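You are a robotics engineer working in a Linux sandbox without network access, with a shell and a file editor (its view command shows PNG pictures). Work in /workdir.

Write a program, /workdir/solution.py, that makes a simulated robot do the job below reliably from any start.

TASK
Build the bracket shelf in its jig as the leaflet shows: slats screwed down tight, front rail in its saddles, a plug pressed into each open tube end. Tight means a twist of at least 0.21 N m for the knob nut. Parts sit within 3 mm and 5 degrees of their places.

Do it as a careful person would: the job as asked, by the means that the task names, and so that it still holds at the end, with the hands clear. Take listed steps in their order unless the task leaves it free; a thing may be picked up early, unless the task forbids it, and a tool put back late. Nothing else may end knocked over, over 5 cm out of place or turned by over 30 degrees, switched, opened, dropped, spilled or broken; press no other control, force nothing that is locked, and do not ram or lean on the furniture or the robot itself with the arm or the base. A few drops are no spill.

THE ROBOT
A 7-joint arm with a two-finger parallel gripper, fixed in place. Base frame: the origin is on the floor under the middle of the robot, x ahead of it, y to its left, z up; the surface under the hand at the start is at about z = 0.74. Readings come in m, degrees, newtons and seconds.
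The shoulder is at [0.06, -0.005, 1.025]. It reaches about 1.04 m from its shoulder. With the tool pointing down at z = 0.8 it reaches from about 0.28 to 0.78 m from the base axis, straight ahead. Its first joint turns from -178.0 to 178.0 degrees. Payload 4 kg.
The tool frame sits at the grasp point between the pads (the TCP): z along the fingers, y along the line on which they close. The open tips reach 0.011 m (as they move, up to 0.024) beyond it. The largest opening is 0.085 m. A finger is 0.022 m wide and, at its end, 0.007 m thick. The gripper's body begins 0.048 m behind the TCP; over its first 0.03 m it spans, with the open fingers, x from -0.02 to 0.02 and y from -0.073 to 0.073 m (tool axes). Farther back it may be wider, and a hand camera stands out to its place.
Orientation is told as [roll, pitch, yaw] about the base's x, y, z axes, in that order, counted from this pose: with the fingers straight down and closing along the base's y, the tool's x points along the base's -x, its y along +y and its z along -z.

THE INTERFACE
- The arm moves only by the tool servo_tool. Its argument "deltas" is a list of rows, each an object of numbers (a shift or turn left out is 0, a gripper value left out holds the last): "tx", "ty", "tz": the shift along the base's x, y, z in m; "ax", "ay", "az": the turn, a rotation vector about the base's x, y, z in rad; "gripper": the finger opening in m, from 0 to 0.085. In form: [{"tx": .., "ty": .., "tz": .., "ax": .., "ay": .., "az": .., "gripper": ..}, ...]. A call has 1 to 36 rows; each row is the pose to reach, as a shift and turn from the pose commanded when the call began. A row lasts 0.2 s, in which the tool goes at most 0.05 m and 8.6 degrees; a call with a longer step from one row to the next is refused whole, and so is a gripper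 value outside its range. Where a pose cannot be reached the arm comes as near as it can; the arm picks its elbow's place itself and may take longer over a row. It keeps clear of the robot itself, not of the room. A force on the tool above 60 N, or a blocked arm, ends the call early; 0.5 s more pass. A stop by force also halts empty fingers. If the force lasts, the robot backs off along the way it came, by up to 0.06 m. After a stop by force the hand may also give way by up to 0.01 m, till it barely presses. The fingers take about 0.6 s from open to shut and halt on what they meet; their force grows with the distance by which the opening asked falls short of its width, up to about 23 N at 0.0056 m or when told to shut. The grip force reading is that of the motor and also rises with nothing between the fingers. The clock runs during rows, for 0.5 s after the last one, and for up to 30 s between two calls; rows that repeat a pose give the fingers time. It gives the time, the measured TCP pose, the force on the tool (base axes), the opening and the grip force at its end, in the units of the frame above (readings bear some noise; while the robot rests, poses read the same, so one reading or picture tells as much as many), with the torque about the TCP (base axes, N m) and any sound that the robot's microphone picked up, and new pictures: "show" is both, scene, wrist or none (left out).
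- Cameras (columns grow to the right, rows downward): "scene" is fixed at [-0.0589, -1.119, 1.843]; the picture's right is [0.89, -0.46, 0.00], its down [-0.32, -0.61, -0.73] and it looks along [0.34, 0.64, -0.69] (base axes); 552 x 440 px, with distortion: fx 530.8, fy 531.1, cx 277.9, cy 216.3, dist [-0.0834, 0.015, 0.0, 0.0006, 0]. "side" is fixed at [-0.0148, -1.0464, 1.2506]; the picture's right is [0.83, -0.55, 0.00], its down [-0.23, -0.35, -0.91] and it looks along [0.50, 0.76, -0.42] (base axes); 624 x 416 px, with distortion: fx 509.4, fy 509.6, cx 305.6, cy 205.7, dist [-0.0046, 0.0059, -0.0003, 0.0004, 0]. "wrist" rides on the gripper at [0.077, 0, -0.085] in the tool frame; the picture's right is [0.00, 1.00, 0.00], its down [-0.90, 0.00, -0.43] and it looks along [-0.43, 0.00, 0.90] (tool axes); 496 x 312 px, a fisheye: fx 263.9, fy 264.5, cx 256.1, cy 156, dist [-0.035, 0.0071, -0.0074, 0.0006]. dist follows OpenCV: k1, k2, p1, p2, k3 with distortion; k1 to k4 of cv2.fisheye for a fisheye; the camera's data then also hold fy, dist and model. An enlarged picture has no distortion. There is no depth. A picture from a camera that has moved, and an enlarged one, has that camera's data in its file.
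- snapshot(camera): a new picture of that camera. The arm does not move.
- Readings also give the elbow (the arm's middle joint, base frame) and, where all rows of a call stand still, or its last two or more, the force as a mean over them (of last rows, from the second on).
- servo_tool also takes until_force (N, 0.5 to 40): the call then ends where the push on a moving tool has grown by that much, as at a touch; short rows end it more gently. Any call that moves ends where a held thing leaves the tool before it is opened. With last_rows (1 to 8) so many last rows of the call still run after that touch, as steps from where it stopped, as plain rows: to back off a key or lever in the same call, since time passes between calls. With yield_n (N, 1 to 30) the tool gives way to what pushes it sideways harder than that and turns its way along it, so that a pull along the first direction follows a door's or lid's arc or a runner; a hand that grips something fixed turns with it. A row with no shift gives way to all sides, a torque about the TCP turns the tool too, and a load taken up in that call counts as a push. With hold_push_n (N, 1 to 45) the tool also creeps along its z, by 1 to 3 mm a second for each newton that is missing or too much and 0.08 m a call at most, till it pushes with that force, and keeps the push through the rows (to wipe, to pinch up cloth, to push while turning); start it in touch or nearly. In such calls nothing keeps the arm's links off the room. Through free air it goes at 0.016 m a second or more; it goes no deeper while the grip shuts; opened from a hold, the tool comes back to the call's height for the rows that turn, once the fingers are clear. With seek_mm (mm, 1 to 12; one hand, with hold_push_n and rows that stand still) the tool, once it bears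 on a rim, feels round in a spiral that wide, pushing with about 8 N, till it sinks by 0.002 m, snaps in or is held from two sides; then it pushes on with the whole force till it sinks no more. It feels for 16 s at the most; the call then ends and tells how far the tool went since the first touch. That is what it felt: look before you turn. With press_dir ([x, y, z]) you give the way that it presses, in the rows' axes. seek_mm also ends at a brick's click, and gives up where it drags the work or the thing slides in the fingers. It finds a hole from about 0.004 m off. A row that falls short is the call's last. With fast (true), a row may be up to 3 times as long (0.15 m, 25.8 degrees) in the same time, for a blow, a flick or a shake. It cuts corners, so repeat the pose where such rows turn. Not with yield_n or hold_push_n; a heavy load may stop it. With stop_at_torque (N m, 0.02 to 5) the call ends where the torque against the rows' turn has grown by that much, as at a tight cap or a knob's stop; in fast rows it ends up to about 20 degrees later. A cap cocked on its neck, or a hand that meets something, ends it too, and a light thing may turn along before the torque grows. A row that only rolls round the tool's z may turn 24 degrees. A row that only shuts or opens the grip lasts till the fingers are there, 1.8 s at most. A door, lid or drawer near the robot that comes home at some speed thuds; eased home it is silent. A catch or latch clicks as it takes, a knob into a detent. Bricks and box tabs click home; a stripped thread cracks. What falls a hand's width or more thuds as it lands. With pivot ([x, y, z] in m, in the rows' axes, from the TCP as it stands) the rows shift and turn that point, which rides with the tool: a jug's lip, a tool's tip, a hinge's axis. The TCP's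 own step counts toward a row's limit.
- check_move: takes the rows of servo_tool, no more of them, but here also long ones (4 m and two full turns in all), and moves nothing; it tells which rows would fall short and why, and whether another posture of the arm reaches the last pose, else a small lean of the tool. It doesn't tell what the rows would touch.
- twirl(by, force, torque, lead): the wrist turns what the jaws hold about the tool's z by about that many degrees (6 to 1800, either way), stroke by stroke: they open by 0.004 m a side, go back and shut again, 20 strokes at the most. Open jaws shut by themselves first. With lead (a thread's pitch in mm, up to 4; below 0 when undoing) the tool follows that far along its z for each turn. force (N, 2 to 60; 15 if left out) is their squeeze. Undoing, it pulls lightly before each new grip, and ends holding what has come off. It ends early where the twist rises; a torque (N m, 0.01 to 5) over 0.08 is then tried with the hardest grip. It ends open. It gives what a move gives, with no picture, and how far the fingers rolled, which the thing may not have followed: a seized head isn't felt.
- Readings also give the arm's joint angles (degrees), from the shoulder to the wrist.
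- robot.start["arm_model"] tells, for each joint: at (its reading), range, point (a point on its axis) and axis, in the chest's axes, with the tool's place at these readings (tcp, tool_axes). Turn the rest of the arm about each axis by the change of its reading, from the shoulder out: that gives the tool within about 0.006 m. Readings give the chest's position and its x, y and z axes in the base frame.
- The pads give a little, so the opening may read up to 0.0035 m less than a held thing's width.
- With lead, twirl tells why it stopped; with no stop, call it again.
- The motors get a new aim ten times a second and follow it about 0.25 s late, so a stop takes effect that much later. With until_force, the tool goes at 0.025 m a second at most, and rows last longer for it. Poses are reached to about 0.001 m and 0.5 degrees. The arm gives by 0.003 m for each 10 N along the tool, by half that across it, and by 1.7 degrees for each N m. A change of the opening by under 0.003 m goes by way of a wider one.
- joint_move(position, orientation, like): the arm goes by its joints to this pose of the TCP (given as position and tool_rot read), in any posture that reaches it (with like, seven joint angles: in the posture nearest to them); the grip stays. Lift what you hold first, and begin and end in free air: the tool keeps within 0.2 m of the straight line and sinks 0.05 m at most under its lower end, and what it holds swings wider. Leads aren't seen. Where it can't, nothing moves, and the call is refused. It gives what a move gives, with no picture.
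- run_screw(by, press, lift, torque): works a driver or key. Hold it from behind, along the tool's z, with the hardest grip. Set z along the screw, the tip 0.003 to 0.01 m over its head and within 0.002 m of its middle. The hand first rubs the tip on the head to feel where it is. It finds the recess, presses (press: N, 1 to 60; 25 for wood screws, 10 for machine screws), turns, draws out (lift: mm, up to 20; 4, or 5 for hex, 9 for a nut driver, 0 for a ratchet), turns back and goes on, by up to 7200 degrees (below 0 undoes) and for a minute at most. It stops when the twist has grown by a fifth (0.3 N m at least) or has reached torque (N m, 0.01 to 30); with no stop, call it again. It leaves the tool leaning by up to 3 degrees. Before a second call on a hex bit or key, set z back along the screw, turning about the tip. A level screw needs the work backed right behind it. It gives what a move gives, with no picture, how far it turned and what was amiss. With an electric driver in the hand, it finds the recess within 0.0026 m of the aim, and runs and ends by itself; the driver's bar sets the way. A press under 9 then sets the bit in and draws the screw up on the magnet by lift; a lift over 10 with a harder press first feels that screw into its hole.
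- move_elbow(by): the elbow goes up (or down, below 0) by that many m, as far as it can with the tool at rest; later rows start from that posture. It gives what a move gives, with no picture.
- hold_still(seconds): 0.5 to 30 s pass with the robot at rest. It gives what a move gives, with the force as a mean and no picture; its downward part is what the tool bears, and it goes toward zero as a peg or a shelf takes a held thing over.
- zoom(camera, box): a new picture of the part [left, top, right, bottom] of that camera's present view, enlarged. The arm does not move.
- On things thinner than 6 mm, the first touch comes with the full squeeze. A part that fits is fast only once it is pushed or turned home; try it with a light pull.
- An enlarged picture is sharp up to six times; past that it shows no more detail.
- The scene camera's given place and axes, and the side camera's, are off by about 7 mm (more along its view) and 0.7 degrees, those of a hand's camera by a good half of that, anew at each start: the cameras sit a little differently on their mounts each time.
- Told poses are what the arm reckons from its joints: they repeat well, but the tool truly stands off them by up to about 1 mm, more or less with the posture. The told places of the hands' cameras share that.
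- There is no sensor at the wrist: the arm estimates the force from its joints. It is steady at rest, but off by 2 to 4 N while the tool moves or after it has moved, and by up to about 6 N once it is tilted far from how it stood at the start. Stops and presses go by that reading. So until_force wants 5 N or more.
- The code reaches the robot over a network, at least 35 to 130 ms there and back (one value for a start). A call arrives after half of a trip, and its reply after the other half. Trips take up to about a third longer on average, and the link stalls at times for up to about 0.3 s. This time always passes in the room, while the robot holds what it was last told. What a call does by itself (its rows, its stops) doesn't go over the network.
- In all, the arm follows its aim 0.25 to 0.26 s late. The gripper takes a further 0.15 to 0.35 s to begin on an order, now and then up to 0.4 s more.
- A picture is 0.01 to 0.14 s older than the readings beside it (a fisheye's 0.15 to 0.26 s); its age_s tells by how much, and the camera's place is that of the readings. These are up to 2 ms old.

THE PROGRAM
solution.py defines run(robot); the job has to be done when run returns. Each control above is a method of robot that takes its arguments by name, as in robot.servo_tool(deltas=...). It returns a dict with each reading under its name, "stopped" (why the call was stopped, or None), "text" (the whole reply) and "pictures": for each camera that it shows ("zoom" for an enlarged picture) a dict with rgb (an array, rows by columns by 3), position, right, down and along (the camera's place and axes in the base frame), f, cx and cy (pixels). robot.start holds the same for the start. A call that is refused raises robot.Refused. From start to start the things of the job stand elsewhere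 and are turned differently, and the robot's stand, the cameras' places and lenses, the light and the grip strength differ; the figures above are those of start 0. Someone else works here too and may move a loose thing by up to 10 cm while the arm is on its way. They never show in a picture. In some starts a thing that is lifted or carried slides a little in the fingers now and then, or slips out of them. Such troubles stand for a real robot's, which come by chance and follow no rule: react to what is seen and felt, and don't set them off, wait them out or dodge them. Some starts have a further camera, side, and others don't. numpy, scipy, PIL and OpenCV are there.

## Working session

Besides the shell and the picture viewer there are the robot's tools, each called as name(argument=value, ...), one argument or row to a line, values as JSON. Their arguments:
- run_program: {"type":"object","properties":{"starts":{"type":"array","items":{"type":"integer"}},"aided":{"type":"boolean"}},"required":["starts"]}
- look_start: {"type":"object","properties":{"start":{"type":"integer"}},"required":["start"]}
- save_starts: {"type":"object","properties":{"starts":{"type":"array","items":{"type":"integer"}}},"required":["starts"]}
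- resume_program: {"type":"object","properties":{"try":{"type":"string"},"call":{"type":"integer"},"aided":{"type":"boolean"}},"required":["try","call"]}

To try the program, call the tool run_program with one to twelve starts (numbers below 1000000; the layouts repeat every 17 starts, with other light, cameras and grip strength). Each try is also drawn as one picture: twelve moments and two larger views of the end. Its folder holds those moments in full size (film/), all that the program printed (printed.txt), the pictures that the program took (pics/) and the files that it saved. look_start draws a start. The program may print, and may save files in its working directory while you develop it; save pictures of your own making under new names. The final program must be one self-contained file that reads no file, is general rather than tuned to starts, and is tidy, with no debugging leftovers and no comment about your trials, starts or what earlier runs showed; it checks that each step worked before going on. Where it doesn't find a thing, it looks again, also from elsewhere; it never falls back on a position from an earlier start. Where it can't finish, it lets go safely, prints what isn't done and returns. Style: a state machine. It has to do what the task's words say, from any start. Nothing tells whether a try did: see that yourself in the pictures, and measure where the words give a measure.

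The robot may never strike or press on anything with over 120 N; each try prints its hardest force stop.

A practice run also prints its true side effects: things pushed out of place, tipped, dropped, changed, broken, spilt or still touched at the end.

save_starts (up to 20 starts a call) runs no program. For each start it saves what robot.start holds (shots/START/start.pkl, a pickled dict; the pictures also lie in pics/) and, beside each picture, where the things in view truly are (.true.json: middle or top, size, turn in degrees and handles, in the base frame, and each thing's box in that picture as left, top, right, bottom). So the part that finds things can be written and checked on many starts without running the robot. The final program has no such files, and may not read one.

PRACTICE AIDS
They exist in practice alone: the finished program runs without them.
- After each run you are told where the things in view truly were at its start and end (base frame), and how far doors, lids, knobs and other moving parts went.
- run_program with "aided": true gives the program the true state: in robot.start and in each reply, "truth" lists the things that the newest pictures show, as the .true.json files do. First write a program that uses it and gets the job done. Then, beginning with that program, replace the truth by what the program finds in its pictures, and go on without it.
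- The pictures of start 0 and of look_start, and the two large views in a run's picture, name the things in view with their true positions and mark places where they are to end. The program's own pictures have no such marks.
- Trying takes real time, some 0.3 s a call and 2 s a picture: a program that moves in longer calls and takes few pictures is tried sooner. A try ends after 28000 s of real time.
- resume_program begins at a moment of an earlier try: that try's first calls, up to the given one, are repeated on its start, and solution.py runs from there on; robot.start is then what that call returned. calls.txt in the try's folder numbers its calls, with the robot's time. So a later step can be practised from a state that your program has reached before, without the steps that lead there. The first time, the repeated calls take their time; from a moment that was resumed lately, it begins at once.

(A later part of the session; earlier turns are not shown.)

View /workdir/pics/m.png

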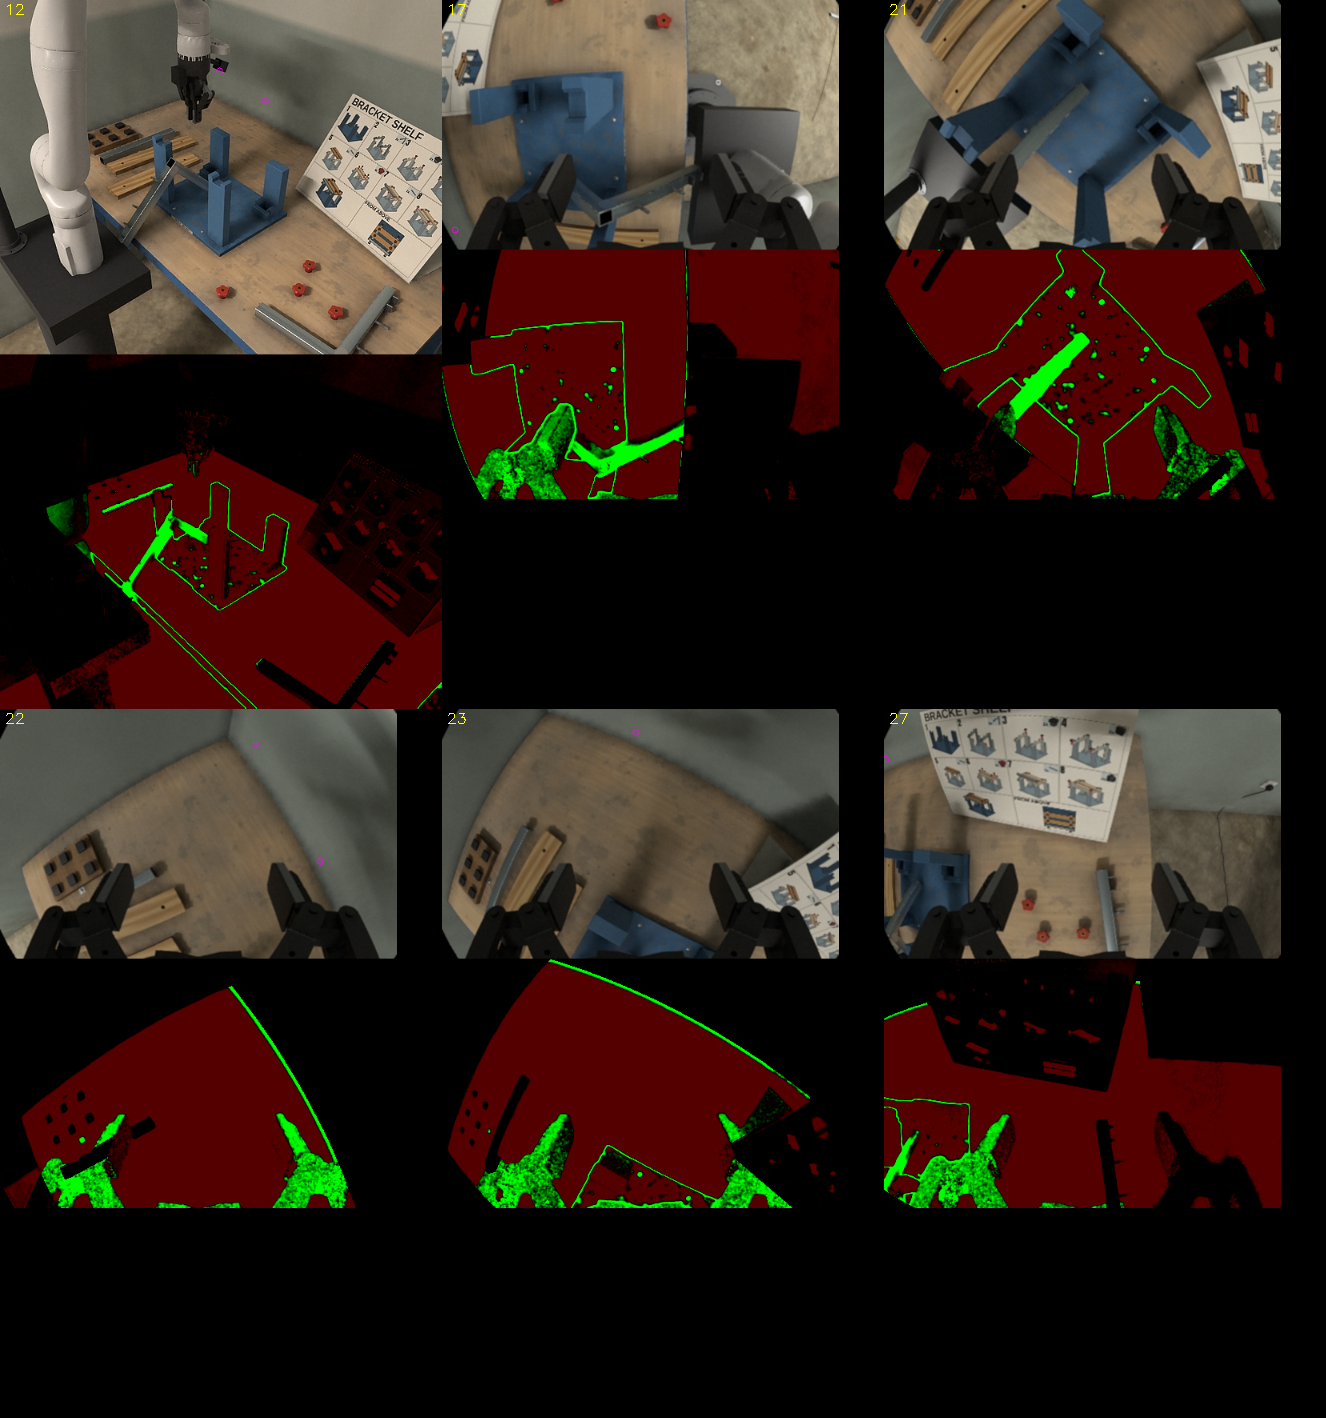

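```bash
cd /workdir; wc -l src/*; cat dev/build.sh; cat src/a_geometry.py src/b_shapes.py
```

```text
    90 src/a_geometry.py
   176 src/b_shapes.py
   230 src/c_arm.py
   274 src/d_vision.py
   141 src/e_motion.py
   409 src/f_bench.py
   243 src/g_hand.py
   356 src/h_steps.py
   133 src/i_machine.py
  2052 total
#!/bin/sh
cd /workdir; cat src/[a-z]_*.py > solution.py
for f in "$@"; do cat dev/$f >> solution.py; done
python3 -c "import ast;ast.parse(open('/workdir/solution.py').read())" && wc -l solution.py
"""Builds the bracket shelf in its jig, in the order that the leaflet shows.

The hand camera finds the jig and the parts by fitting their shapes to its pictures. Every
grasp and journey is planned against those shapes, and every step is checked by touch and by
sight before the state machine at the end of this file goes on to the next.
"""
import contextlib
import enum
import itertools

import cv2
import numpy as np
from scipy.ndimage import map_coordinates
from scipy.spatial.transform import Rotation

MM = 0.001
UP = np.array([0, 0, 1.0])
inv = np.linalg.inv
norm = np.linalg.norm


class Setback(Exception):
    """A step did not go as it should; the message says what was seen or felt."""


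class Refusal(Setback):
    """The robot refused a call, and nothing moved."""


# ---------------------------------------------------------------- poses (4 x 4 matrices)

def pose(position=(0, 0, 0), rotation=np.eye(3)):
    result = np.eye(4)
    result[:3, :3], result[:3, 3] = rotation, position
    return result


def shift(x=0.0, y=0.0, z=0.0):
    return pose((x, y, z))


def screw(motion):
    """The pose given by a shift and a rotation vector."""
    return pose(motion[:3], cv2.Rodrigues(np.array(motion[3:], float))[0])


def turn(axis, degrees):
    return screw(np.radians(degrees) * np.eye(6)[3 + "xyz".index(axis)])


def apply(frame, points):
    return np.asarray(points) @ frame[:3, :3].T + frame[:3, 3]


def rotation_between(start, end):
    return Rotation.from_matrix(end[:3, :3] @ start[:3, :3].T).as_rotvec()


def apart(first, second):
    """The distance and the angle in degrees between two poses."""
    return norm(first[:3, 3] - second[:3, 3]), np.degrees(norm(rotation_between(first, second)))


def between(start, end, step, degrees):
    """Evenly spaced poses on the straight way from start (left out) to end."""
    distance, angle = apart(start, end)
    count = max(1, int(np.ceil(max(distance / step, angle / degrees))))
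    way, swing = end[:3, 3] - start[:3, 3], rotation_between(start, end)
    return [pose(start[:3, 3] + share * way, cv2.Rodrigues(share * swing)[0] @ start[:3, :3])
            for share in np.arange(1, count + 1) / count]


def raised(frame, height):
    return shift(z=height) @ frame


def spun(frame, count):
    """A frame in each of so many even turns about its z."""
    return [frame @ turn("z", 360 * k / count) for k in range(count)]


def heading(frame):
    return np.degrees(np.arctan2(frame[1, 0], frame[0, 0]))


def about(point, motion):
    """A motion carried out about a point instead of the origin."""
    return pose(point) @ motion @ pose(-np.asarray(point))


# ---------------------------------------------------------------- shapes (given in mm)

class Shape:
    """A solid made of boxes, with samples along the edges that a picture can show.

    A box is (x0, x1, y0, y1, z0, z1, edge radius); bars are rounded only along their length.
    An edge sample holds a point, the normals of the two faces that meet there, their rounding,
    and whether it is the rim of a dark hole.
    """

    def __init__(self, boxes, rims=(), spacing=2.0, box_edges=True, bars=False):
        self.boxes = np.array(boxes, float) * MM
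        edges = [self._box_edges(spacing * MM, bars)] if box_edges else []
        self.edges, self.corners = np.vstack(edges + list(rims)), self.points(10)

    def _box_edges(self, spacing, bars):
        found = []
        for box, axis, (s1, s2) in itertools.product(self.boxes, range(3), itertools.product((-1, 1), repeat=2)):
            limits, radius = box[:6].reshape(3, 2), box[6]
            a1, a2 = (axis + 1) % 3, (axis + 2) % 3
            low, high = limits[axis]
            margin = min(radius + MM, 0.3 * (high - low))
            rows = np.zeros((max(2, int((high - low) / spacing)), 11))
            rows[:, axis] = np.linspace(low + margin, high - margin, len(rows))
            rows[:, a1], rows[:, a2] = limits[a1, int(s1 > 0)], limits[a2, int(s2 > 0)]
            rows[:, 3 + a1], rows[:, 6 + a2] = s1, s2
            rows[:, 9] = 0 if bars and axis != np.ptp(limits, axis=1).argmax() else radius
            found.append(rows)
        rows = np.vstack(found)
        point, n1, n2 = rows[:, :3], 0.2 * MM * rows[:, 3:6], 0.2 * MM * rows[:, 6:9]
        covered = [self.distance(point + nudge) < 0 for nudge in (n1 - n2, n2 - n1, n1 + n2)]
        return rows[~np.any(covered, axis=0)]

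    def distance(self, points):
        """How far points (in the shape's frame) are outside it."""
        nearest, coordinates = np.inf, np.moveaxis(points, -1, 0).copy()
        for box in self.boxes:
            x, y, z = (np.maximum(low - along, along - high) for along, low, high in zip(coordinates, box[0:6:2], box[1:6:2]))
            outside = np.sqrt(sum(np.maximum(out, 0) ** 2 for out in (x, y, z)))
            nearest = np.minimum(nearest, outside + np.minimum(np.maximum(np.maximum(x, y), z), 0))
        return nearest

    def hides(self, points, eye):
        """Whether the shape stands between each of the points and the eye."""
        way = (eye - points + 1e-12)[:, None]
        low = (self.boxes[:, 0:6:2] - points[:, None]) / way
        high = (self.boxes[:, 1:6:2] - points[:, None]) / way
        enter, leave = np.minimum(low, high).max(axis=2), np.maximum(low, high).min(axis=2)
        return ((enter < leave) & (leave > 0) & (enter < 1)).any(axis=1)

    def pieces(self, spacing):
        """For each box, points that fill it out to its corners."""
        grids = [np.meshgrid(*[np.linspace(low, high, int((high - low) / spacing) + 2)
                               for low, high in box[:6].reshape(3, 2)]) for box in self.boxes]
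        return [np.reshape(grid, (3, -1)).T for grid in grids]

    def points(self, spacing):
        return np.vstack(self.pieces(spacing))

    def core(self, depth):
        """About a hundred points that lie that deep under its edges."""
        edges = self.edges[self.edges[:, 10] == 0]
        edges = edges[::len(edges) // 100 + 1]
        return edges[:, :3] - (depth + 0.3 * edges[:, 9:10]) * (edges[:, 3:6] + edges[:, 6:9])


def rim(face, outline, normals, radius=0.0, hole=True):
    """Edge samples along an outline (mm) in the xy plane of face, whose z is the surface normal."""
    count = len(outline)
    flat = np.zeros((count, 1))
    return np.c_[apply(face, np.c_[outline * MM, flat]), np.tile(face[:3, 2], (count, 1)),
                 np.c_[normals, flat] @ face[:3, :3].T, flat + radius * MM, flat + hole]


CIRCLE = np.c_[np.cos(np.radians(np.arange(0, 360, 10))), np.sin(np.radians(np.arange(0, 360, 10)))]


def round_hole(face, radius):
    return rim(face, radius * CIRCLE, -CIRCLE)


def round_end(face, radius, rounding=0.0):
    return rim(face, radius * CIRCLE, CIRCLE, rounding, hole=False)


def square_hole(face, half):
    sides = np.repeat([[1, 0], [0, 1], [-1, 0], [0, -1]], 17, axis=0)
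    along = np.tile(np.linspace(2 - half, half - 2, 17), 4)[:, None]
    return rim(face, half * sides + along * sides[:, ::-1], -sides)


def mirrored(box):
    """A box and its mirror image in the xz plane."""
    return [box, (*box[:2], -box[3], -box[2], *box[4:])]


def star_rims():
    """The upper and lower edge of a knob's five-lobed head."""
    angles = np.radians(np.arange(0, 360, 4))
    outline = (14.4 + 1.6 * np.cos(5 * angles))[:, None] * np.c_[np.cos(angles), np.sin(angles)]
    along = np.roll(outline, -1, axis=0) - np.roll(outline, 1, axis=0)
    normals = np.c_[along[:, 1], -along[:, 0]] / norm(along, axis=1)[:, None]
    return [rim(face, outline, normals, 2.8, hole=False)
            for face in (shift(z=21 * MM), shift(z=11 * MM) @ turn("x", 180))]


# The jig's frame is on the bench top, midway between its sockets; x points away from the robot.
JIG = Shape([(-200, 45, -150, 150, 0, 12, 1.5)] + [box for half in (
    (-182, -160.5, 82, 138, 12, 187, 1.5), (-182, -160.5, 82, 97, 187, 202, 1.5),
    (-182, -160.5, 123, 138, 187, 202, 1.5), (13, 39.5, 82, 138, 12, 152, 1.5),
    (-28.3, -13.5, 82, 138, 12, 34, 2), (-13.5, 13, 82, 97, 12, 34, 2),
    (-13.5, 13, 123, 138, 12, 34, 2)) for box in mirrored(half)], spacing=5)

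# A bracket's frame is under the foot of its upright; its arm points along -x.
STUDS_X, SADDLE_X, ARM_TOP = (-55 * MM, -138 * MM), -203.5 * MM, 200 * MM
UPRIGHT_END = shift(z=ARM_TOP)
ARM_END = shift(x=-237.5 * MM, z=187.5 * MM) @ turn("y", -90)
BRACKET = Shape([(-12.5, 12.5, -12.5, 12.5, 0, 200, 1.5), (-237.5, -12.5, -12.5, 12.5, 175, 200, 1.5),
                 (-58, -52, -3, 3, 200, 228, 2.9), (-141, -135, -3, 3, 200, 228, 2.9),
                 (-189, -185, -10, 10, 200, 213, 0.3), (-222, -218, -10, 10, 200, 213, 0.3)],
                [square_hole(UPRIGHT_END, 10.5), square_hole(ARM_END, 10.5)], bars=True)
STUD = Shape([(-3, 3, -3, 3, 0, 27, 2.9)], [round_end(shift(z=27 * MM), 3), round_end(shift(z=28 * MM), 2)], spacing=0.8, bars=True)

# Slat and rail lie along x with their frame under their middle.
SLAT = Shape([(-150, 150, -27.5, 27.5, 0, 15, 1.0)],
             [round_hole(shift(x=x * MM, z=15 * MM), 4.25) for x in (-110, 110)], spacing=3)
RAIL_ENDS = [shift(x=side * 139 * MM, z=12.5 * MM) @ turn("y", side * 90) for side in (1, -1)]
RAIL = Shape([(-139, 139, -12.5, 12.5, 0, 25, 1.5)], [square_hole(end, 10.5) for end in RAIL_ENDS], bars=True)

# A plug's frame is under its cap, where the tube's end comes to lie; a knob's is under its hub.
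PLUG = Shape([(-12.2, 12.2, -12.2, 12.2, 0, 10.9, 1.4), (-8.6, 8.6, -8.6, 8.6, -14, 0, 1)]
             + [(-half, half, -half, half, z - 1.4, z, 0.3) for half, z in ((10.2, -3.2), (10.2, -7), (9.4, -10.9))], spacing=1.2)
KNOB = Shape([(-11, 11, -11, 11, 11, 20, 0), (-7, 7, -7, 7, 0.5, 11, 0)],
             star_rims() + [round_hole(shift(z=20.3 * MM), 2.9), round_end(turn("x", 180), 10, 1)], box_edges=False)

# In the jig's frame: the bench with the walls at its left and back, and the free bench top.
BENCH = Shape([(-320, 390, -600, 600, -50, 0, 0)], spacing=500)
WALLS = Shape([(-900, 500, 600, 700, -500, 900, 0), (390, 500, -900, 700, -500, 900, 0)], spacing=500)
BENCH_AREA = (-0.315, 0.30, -0.595, 0.595)
BENCH_SPACE = (-0.33, -0.6, 0), (0.39, 0.6, 0.3)

# The leaflet's board leans back from its lower edge.
LEAFLET = Shape([(0, 4, -210, 210, 0, 297, 0)], spacing=10)
LEAFLET_LEAN = turn("y", 28)
LEAFLET_FOOT = Shape([(0, 40, -210, 210, 0, 1, 0)], spacing=500)

# The piece of the holder round one plug, and the dark pocket that the plug leaves in it.
PEDESTAL = Shape([(-30, 30, -30, 30, -21, 0, 0)], spacing=500)
POCKET = Shape([(-10, 10, -10, 10, -1, 0, 0)], spacing=500)

# The room that is kept clear while the bench is looked over.
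UNSEEN = Shape([(-320, 390, -600, 600, 0, 250, 0)], spacing=500)


class Thing:
    """A shape at a place."""

    def __init__(self, shape, place):
        self.shape, self.place = shape, place

    @property
    def corners(self):
        return apply(self.place, self.shape.corners)

    @property
    def middle(self):
        return (self.corners.min(axis=0) + self.corners.max(axis=0)) / 2

    def distance(self, points):
        return self.shape.distance(apply(inv(self.place), points))

    def hides(self, points, eye):
        local = inv(self.place)
        return self.shape.hides(apply(local, points), apply(local, eye))
```

```bash
cd /workdir; cat src/d_vision.py
```

```text
# ---------------------------------------------------------------- seeing

OPPONENTS = np.array([[1 / 3, 1 / 3, 1 / 3], [1.5, -1.5, 0], [0, 1.5, -1.5]], np.float32)
BRIGHTER, WARMER, LESS_RED = np.array([1, 0, 0.0]), np.array([0, 0.7, 0.7]), np.array([0.3, -0.9, 0.3])


class View:
    """A picture with the place of its camera, and the hand that shows in it."""

    def __init__(self, picture, camera, hand=None):
        self.picture, self.camera, self.hand = picture, camera, hand
        self.rgb = cv2.GaussianBlur(picture["rgb"].astype(np.float32), (0, 0), 0.7)
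        self.colours = self.rgb @ OPPONENTS.T
        self.focal = np.array([picture["f"], picture.get("fy", picture["f"])])

    def pixels(self, points, camera=None):
        local = apply(inv(self.camera if camera is None else camera), points)
        flat = local[..., :2] / np.maximum(local[..., 2:], 1e-3)
        radius = np.maximum(norm(flat, axis=-1, keepdims=True), 1e-9)
        if self.picture.get("model") == "fisheye":
            angle = np.minimum(np.arctan(radius), 1.3)
            flat = flat / radius * angle * np.polyval([*self.picture["dist"][::-1], 1], angle ** 2)
        elif "dist" in self.picture:
            flat = flat * np.polyval([*self.picture["dist"][1::-1], 1], np.minimum(radius, 1) ** 2)
        return flat * self.focal + [self.picture["cx"], self.picture["cy"]]

    def shows(self, points, things=()):
        """Whether points are in the picture and not behind the hand or one of the things."""
        pixels = self.pixels(points)
        shown = (pixels > 3).all(axis=1) & (pixels < np.array(self.rgb.shape[1::-1]) - 4).all(axis=1)
        for thing in filter(None, (self.hand, *things)):
            shown[shown] = ~thing.hides(points[shown], self.camera[:3, 3])
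        return shown

    def silhouette(self, things, spacing=0.04, margin=0):
        """The pixels that the things cover, with a margin."""
        mask = np.zeros(self.rgb.shape[:2], np.uint8)
        for thing in things:
            for piece in thing.shape.pieces(spacing):
                pixels = np.clip(self.pixels(apply(thing.place, piece)), -9999, 9999)
                cv2.fillConvexPoly(mask, cv2.convexHull((16 * pixels).astype(np.int32)), 1, shift=4)
        return cv2.dilate(mask, np.ones((2 * margin + 1,) * 2)) > 0

    @staticmethod
    def sample(image, pixels):
        return cv2.remap(image, pixels.astype(np.float32), None, cv2.INTER_LINEAR, borderMode=cv2.BORDER_REPLICATE)

    def edges_near(self, pixels, normals, reach, tones):
        """How far along its normal each pixel's best edge lies, and how strong that is.

        A tone is the change of colour expected across the edge; with a zero tone any change counts.
        """
        steps = np.arange(-int(reach) - 2, int(reach) + 2.1, 0.5)
        line = pixels[:, None] + steps[:, None] * normals[:, None]
        along = normals[:, None, ::-1] * [-1, 1]
        profile = np.mean([self.sample(self.colours, line + k * along) for k in range(-2, 3)], axis=0)
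        change, steps = profile[:, 2:] - profile[:, :-2], steps[1:-1]
        slope = np.where(tones.any(axis=1)[:, None], np.einsum("nsc,nc->ns", change, tones), norm(change, axis=2))
        middle = slope[:, 1:-1]
        peaks = np.where((middle >= slope[:, 2:]) & (middle > slope[:, :-2]), np.maximum(middle, 0), 0)
        best = (peaks * np.exp(-0.5 * (steps[1:-1] / reach) ** 2)).argmax(axis=1)
        rows = np.arange(len(pixels))
        before, peak, after = slope[rows, best], slope[rows, best + 1], slope[rows, best + 2]
        fraction = np.clip(0.25 * (before - after) / np.minimum(before - 2 * peak + after, -1e-6), -0.25, 0.25)
        return steps[best + 1] + fraction, peaks[rows, best]


class Match:
    """The edges of a shape at a place, paired with the edges found near them in one view."""

    def __init__(self, view, shape, place, reach, tone, things):
        eye = apply(inv(place), view.camera[:3, 3])
        edges = shape.edges
        point, n1, n2, radius, hole = edges[:, :3], edges[:, 3:6], edges[:, 6:9], edges[:, 9:10], edges[:, 10] > 0
        way = (eye - point) / norm(eye - point, axis=1)[:, None]
        face1, face2 = (n1 * way).sum(axis=1)[:, None], (n2 * way).sum(axis=1)[:, None]
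        outline = ((face1 > 0) != (face2 > 0))[:, 0]
        normal = np.where(outline[:, None], n1 * np.abs(face2) + n2 * np.abs(face1), n1 + n2)
        normal /= norm(normal, axis=1)[:, None]
        contour = point + radius * (normal - n1 - n2)
        seen = np.where(hole, face1[:, 0] > 0.2, np.maximum(face1, face2)[:, 0] > 0)
        seen[seen] = ~shape.hides((point + 0.3 * MM * (n1 + n2))[seen], eye)
        seen[seen] = view.shows(apply(place, contour[seen]), things)

        self.view, self.points, self.count = view, contour[seen], int(seen.sum())
        if not self.count:
            return
        n1, n2, hole, outline = n1[seen], n2[seen], hole[seen], outline[seen]
        pixels = view.pixels(apply(place, self.points))
        along = view.pixels(apply(place, self.points + MM * np.cross(n1, n2))) - pixels
        outward = view.pixels(apply(place, self.points + MM * np.where(hole[:, None], n2, normal[seen]))) - pixels
        self.normals = along[:, ::-1] * [-1, 1] / np.maximum(norm(along, axis=1), 1e-6)[:, None]
        self.normals *= np.where((self.normals * outward).sum(axis=1) < 0, -1, 1)[:, None]
        self.scale = view.focal[0] / np.median(norm(eye - self.points, axis=1))
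        tones = np.where(hole[:, None], -BRIGHTER, outline[:, None] * tone)
        offsets, strength = view.edges_near(pixels, self.normals, max(2.0, reach * self.scale), tones)
        self.found = pixels + offsets[:, None] * self.normals
        self.importance = np.where(hole, 2.0, np.where(outline, 1.0, 0.3))
        self.clear = np.clip((strength - 1.5) / 5, 0, 1)

    def misses(self, place, camera=None):
        return ((self.view.pixels(apply(place, self.points), camera) - self.found) * self.normals).sum(axis=1)


def fit_edges(views, shape, place, doubt, reaches, tone=np.zeros(3), things=(), axes=None, mount_doubt=None):
    """Moves a shape from a guessed place onto its edges in the views.

    doubt is how far the guess may be off along and about the given axes or its own (mm, degrees);
    reaches are how far (mm) edges are sought, round by round. With mount_doubt the cameras are also
    corrected, all alike. Gives the place, the share of edges that agree, and that correction.
    """
    spread = np.r_[doubt, np.zeros(6) if mount_doubt is None else mount_doubt] * np.tile(np.repeat([MM, np.pi / 180], 3), 2)
    free = np.flatnonzero(spread)
    told, axes = [view.camera for view in views], place if axes is None else axes

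    def unpack(values):
        motion = np.zeros(12)
        motion[free] = values * spread[free]
        return axes @ screw(motion[:6]) @ inv(axes) @ place, screw(motion[6:])

    def misses(values):
        moved, mount = unpack(values)
        return np.concatenate([match.misses(moved, camera @ mount) for match, camera in matches])

    values = np.zeros(len(free))
    for reach in reaches:
        moved, mount = unpack(values)
        for view, camera in zip(views, told):
            view.camera = camera @ mount
        matches = [(Match(view, shape, moved, reach * MM, tone, things), camera) for view, camera in zip(views, told)]
        matches = [pair for pair in matches if pair[0].count > 10]
        if not matches:
            return place, 0.0, np.eye(4)
        importance, clear, scale = (np.concatenate([np.broadcast_to(getattr(match, name), match.count) for match, _ in matches])
                                    for name in ("importance", "clear", "scale"))
        softness = np.maximum(0.6, reach * MM * scale / 4)
        slope = np.array([misses(values + 0.01 * step) - misses(values) for step in np.eye(len(free))]).reshape(len(free), len(clear)).T / 0.01
        for _ in range(6):
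            miss = misses(values)
            weight = 0.1 * importance * clear / (softness ** 2 + miss ** 2)
            values = values - np.linalg.solve(slope.T * weight @ slope + np.eye(len(free)), slope.T @ (weight * miss) + values)
    agree = np.abs(misses(values)) < 0.8 + 0.5 * MM * scale
    moved, mount = unpack(values)
    for view, camera in zip(views, told):
        view.camera = camera @ mount
    return moved, (importance * clear * agree).sum() / importance.sum(), mount


def ramp(values, low, high):
    """-1 at low and +1 at high."""
    return np.clip(2 * (values - low) / (high - low) - 1, -1, 1)


def tints(rgb):
    """Brightness, redness and yellowness on log scales."""
    logs = np.log(rgb + 8)
    return np.stack([logs.mean(axis=-1), logs[..., 0] - logs[..., 1], logs[..., 1] - logs[..., 2]], axis=-1)


class Plan:
    """Views laid together into a map of tints, seen from above, at a height over a frame's floor."""

    def __init__(self, views, frame, area, height, cell, things=()):
        self.frame, self.cell = frame, cell
        self.xs, self.ys = np.arange(area[0], area[1], cell), np.arange(area[2], area[3], cell)
        points = apply(frame, np.stack(np.meshgrid(self.xs, self.ys, height, indexing="ij"), axis=-1).reshape(-1, 3))
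        size = len(self.xs), len(self.ys)
        total, weights = np.zeros((*size, 3)), np.zeros((*size, 1))
        for view in views:
            weight = view.shows(points, things) / (norm(points[:, :2] - view.camera[:2, 3], axis=1) + 0.1) ** 6
            total += weight.reshape(weights.shape) * tints(view.sample(view.rgb, view.pixels(points).reshape(*size, 2)))
            weights += weight.reshape(weights.shape)
        self.seen, self.tints = weights[..., 0] > 0, total / np.maximum(weights, 1e-9)

    def search(self, cue, shape, rest, turns, band=0.006):
        """The likeliest places of a shape that lies as rest says, with their scores, best first.

        cue tells from a tint how much it is the shape's (-1 to 1). A score is near 1 where the
        shape's footprint is filled with that tint and the tint ends there.
        """
        corners = apply(rest, shape.corners)
        size = int((norm(corners[:, :2], axis=1).max() + 2 * band) / self.cell) + 1
        steps, levels = np.arange(-size, size + 1) * self.cell, np.linspace(*np.percentile(corners[:, 2], [0, 100]), 7)
        distance = shape.distance(apply(inv(rest), np.stack(np.meshgrid(steps, steps, levels, indexing="ij"), axis=-1))).min(axis=2)
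        inside, outside = distance <= 1e-6, (distance > band) & (distance < 2 * band)
        kernel = (0.6 * inside / inside.sum() - 0.4 * outside / outside.sum()).astype(np.float32)
        evidence = (self.seen * cue(self.tints)).astype(np.float32)
        scores, angles = np.full(evidence.shape, -np.inf), np.zeros(evidence.shape)
        for angle in turns:
            turned = cv2.warpAffine(kernel, cv2.getRotationMatrix2D((size, size), float(angle), 1), kernel.shape)
            score = cv2.filter2D(evidence, -1, turned, borderType=cv2.BORDER_CONSTANT)
            angles[score > scores], scores = angle, np.maximum(scores, score)
        peaks = np.argwhere((scores >= cv2.dilate(scores, np.ones((9, 9)))) & (scores > 0.2))
        found = [(scores[i, j], self.frame @ shift(self.xs[i], self.ys[j]) @ turn("z", angles[i, j]) @ rest) for i, j in peaks]
        return sorted(found, key=lambda pair: -pair[0])[:40]


def cover(view, evidence, shape, place):
    """Slides and turns a shape on its plane until its silhouette takes in the most evidence; gives that sum and the place."""
    def taken_in(trial):
        return evidence[view.silhouette([Thing(shape, trial)], spacing=1)].sum()

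    best, middle = (taken_in(place), place), shape.corners.mean(axis=0)
    for size in np.repeat([4, 2, 1, 0.5], 3):
        steps = [screw(size * np.array([4 * MM * x, 4 * MM * y, 0, 0, 0, 0.025 * spin]))
                 for x, y, spin in itertools.product((-1, 0, 1), repeat=3)]
        best = max(((taken_in(trial), trial) for trial in (best[1] @ about(middle, step) for step in steps)),
                   key=lambda pair: pair[0])
    return best


def support(views, evidences, points, things):
    """How well the views' evidence (for or against, pixel by pixel) bears out that a part is at each of some points."""
    found = np.array([map_coordinates(evidence, view.pixels(points).T[::-1], order=1) for view, evidence in zip(views, evidences)])
    likely = (found > 0).sum(axis=0) >= min(2, len(views) - 1)
    for view, row in zip(views, found):
        row[likely] *= view.shows(points[likely], things)
    inside = np.zeros(len(points))
    for thing in things:
        inside[likely] += thing.distance(points[likely]) < -2 * MM
    return np.where(likely, found.sum(axis=0) / (np.abs(found).sum(axis=0) + 1) - 0.3 * inside, np.clip(found.min(axis=0), -0.3, 0))


class Hull:
    """A block of space, with the support for a part being at each point of it."""

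    def __init__(self, views, evidences, frame, low, high, cell, things):
        self.frame, self.low, self.cell = frame, np.asarray(low), cell
        self.grid = np.stack(np.meshgrid(*map(np.arange, low, high, [cell] * 3), indexing="ij"), axis=-1)
        slabs = np.array_split(apply(frame, self.grid.reshape(-1, 3)), 10)
        self.values = np.concatenate([support(views, evidences, slab, things) for slab in slabs]).reshape(self.grid.shape[:3])
        self.random = np.random.default_rng(0)

    def clear(self, thing):
        """Takes the space round a thing out of the search."""
        self.values[thing.distance(apply(self.frame, self.grid)) < 0.012] = -0.3

    def scores(self, core, middles, turns):
        cells = (core @ turns.transpose(0, 2, 1) + middles[:, None] - self.low) / self.cell
        return map_coordinates(self.values, cells.reshape(-1, 3).T, order=1, cval=-1).reshape(len(middles), -1).mean(axis=1)

    def score(self, core, place):
        """The mean support for the core points of a shape at a place."""
        local = inv(self.frame) @ place
        return self.scores(core, local[None, :3, 3], local[None, :3, :3])[0]

    def search(self, core, count, trials=1500):
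        """So many differing places, however turned, at which the core points are best supported; with their scores, best first."""
        centre, random = core.mean(axis=0), self.random
        core = core - centre
        size = norm(core, axis=1).max()
        levers = [norm(np.delete(core, axis, 1), axis=1).max() for axis in range(3)]
        seeds = self.grid.reshape(-1, 3)[np.argsort(self.values, axis=None)[-trials:]]
        turns = Rotation.random(trials, random_state=random).as_matrix()
        middles, scores = seeds - 0.8 * np.einsum("nij,nj->ni", turns, random.choice(core, trials)), np.full(trials, -np.inf)
        for number, reach in enumerate(np.geomspace(0.4 * size, 0.25 * self.cell, 90)):
            if number % 15 == 14:
                kept = np.resize(np.argsort(-scores)[:len(scores) // 2], int(0.75 * len(scores)))
                middles, turns, scores = middles[kept], turns[kept], scores[kept]
            moves = random.normal(0, reach, (len(scores), 6)) * (random.random((len(scores), 6)) < 0.4)
            pivots = random.choice(core, len(scores))
            tried_turns = turns @ Rotation.from_rotvec(moves[:, 3:] / levers).as_matrix()
            tried_middles = middles + np.einsum("nij,nj->ni", turns, moves[:, :3] + pivots) - np.einsum("nij,nj->ni", tried_turns, pivots)
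            tried = self.scores(core, tried_middles, tried_turns)
            better = tried > scores
            middles[better], turns[better], scores[better] = tried_middles[better], tried_turns[better], tried[better]
        found = []
        for index in np.argsort(-scores):
            place = self.frame @ pose(middles[index], turns[index]) @ pose(-centre)
            if len(found) < count and all(apart(place, other)[1] > 10 for _, other in found):
                found.append((scores[index], place))
        return found
```

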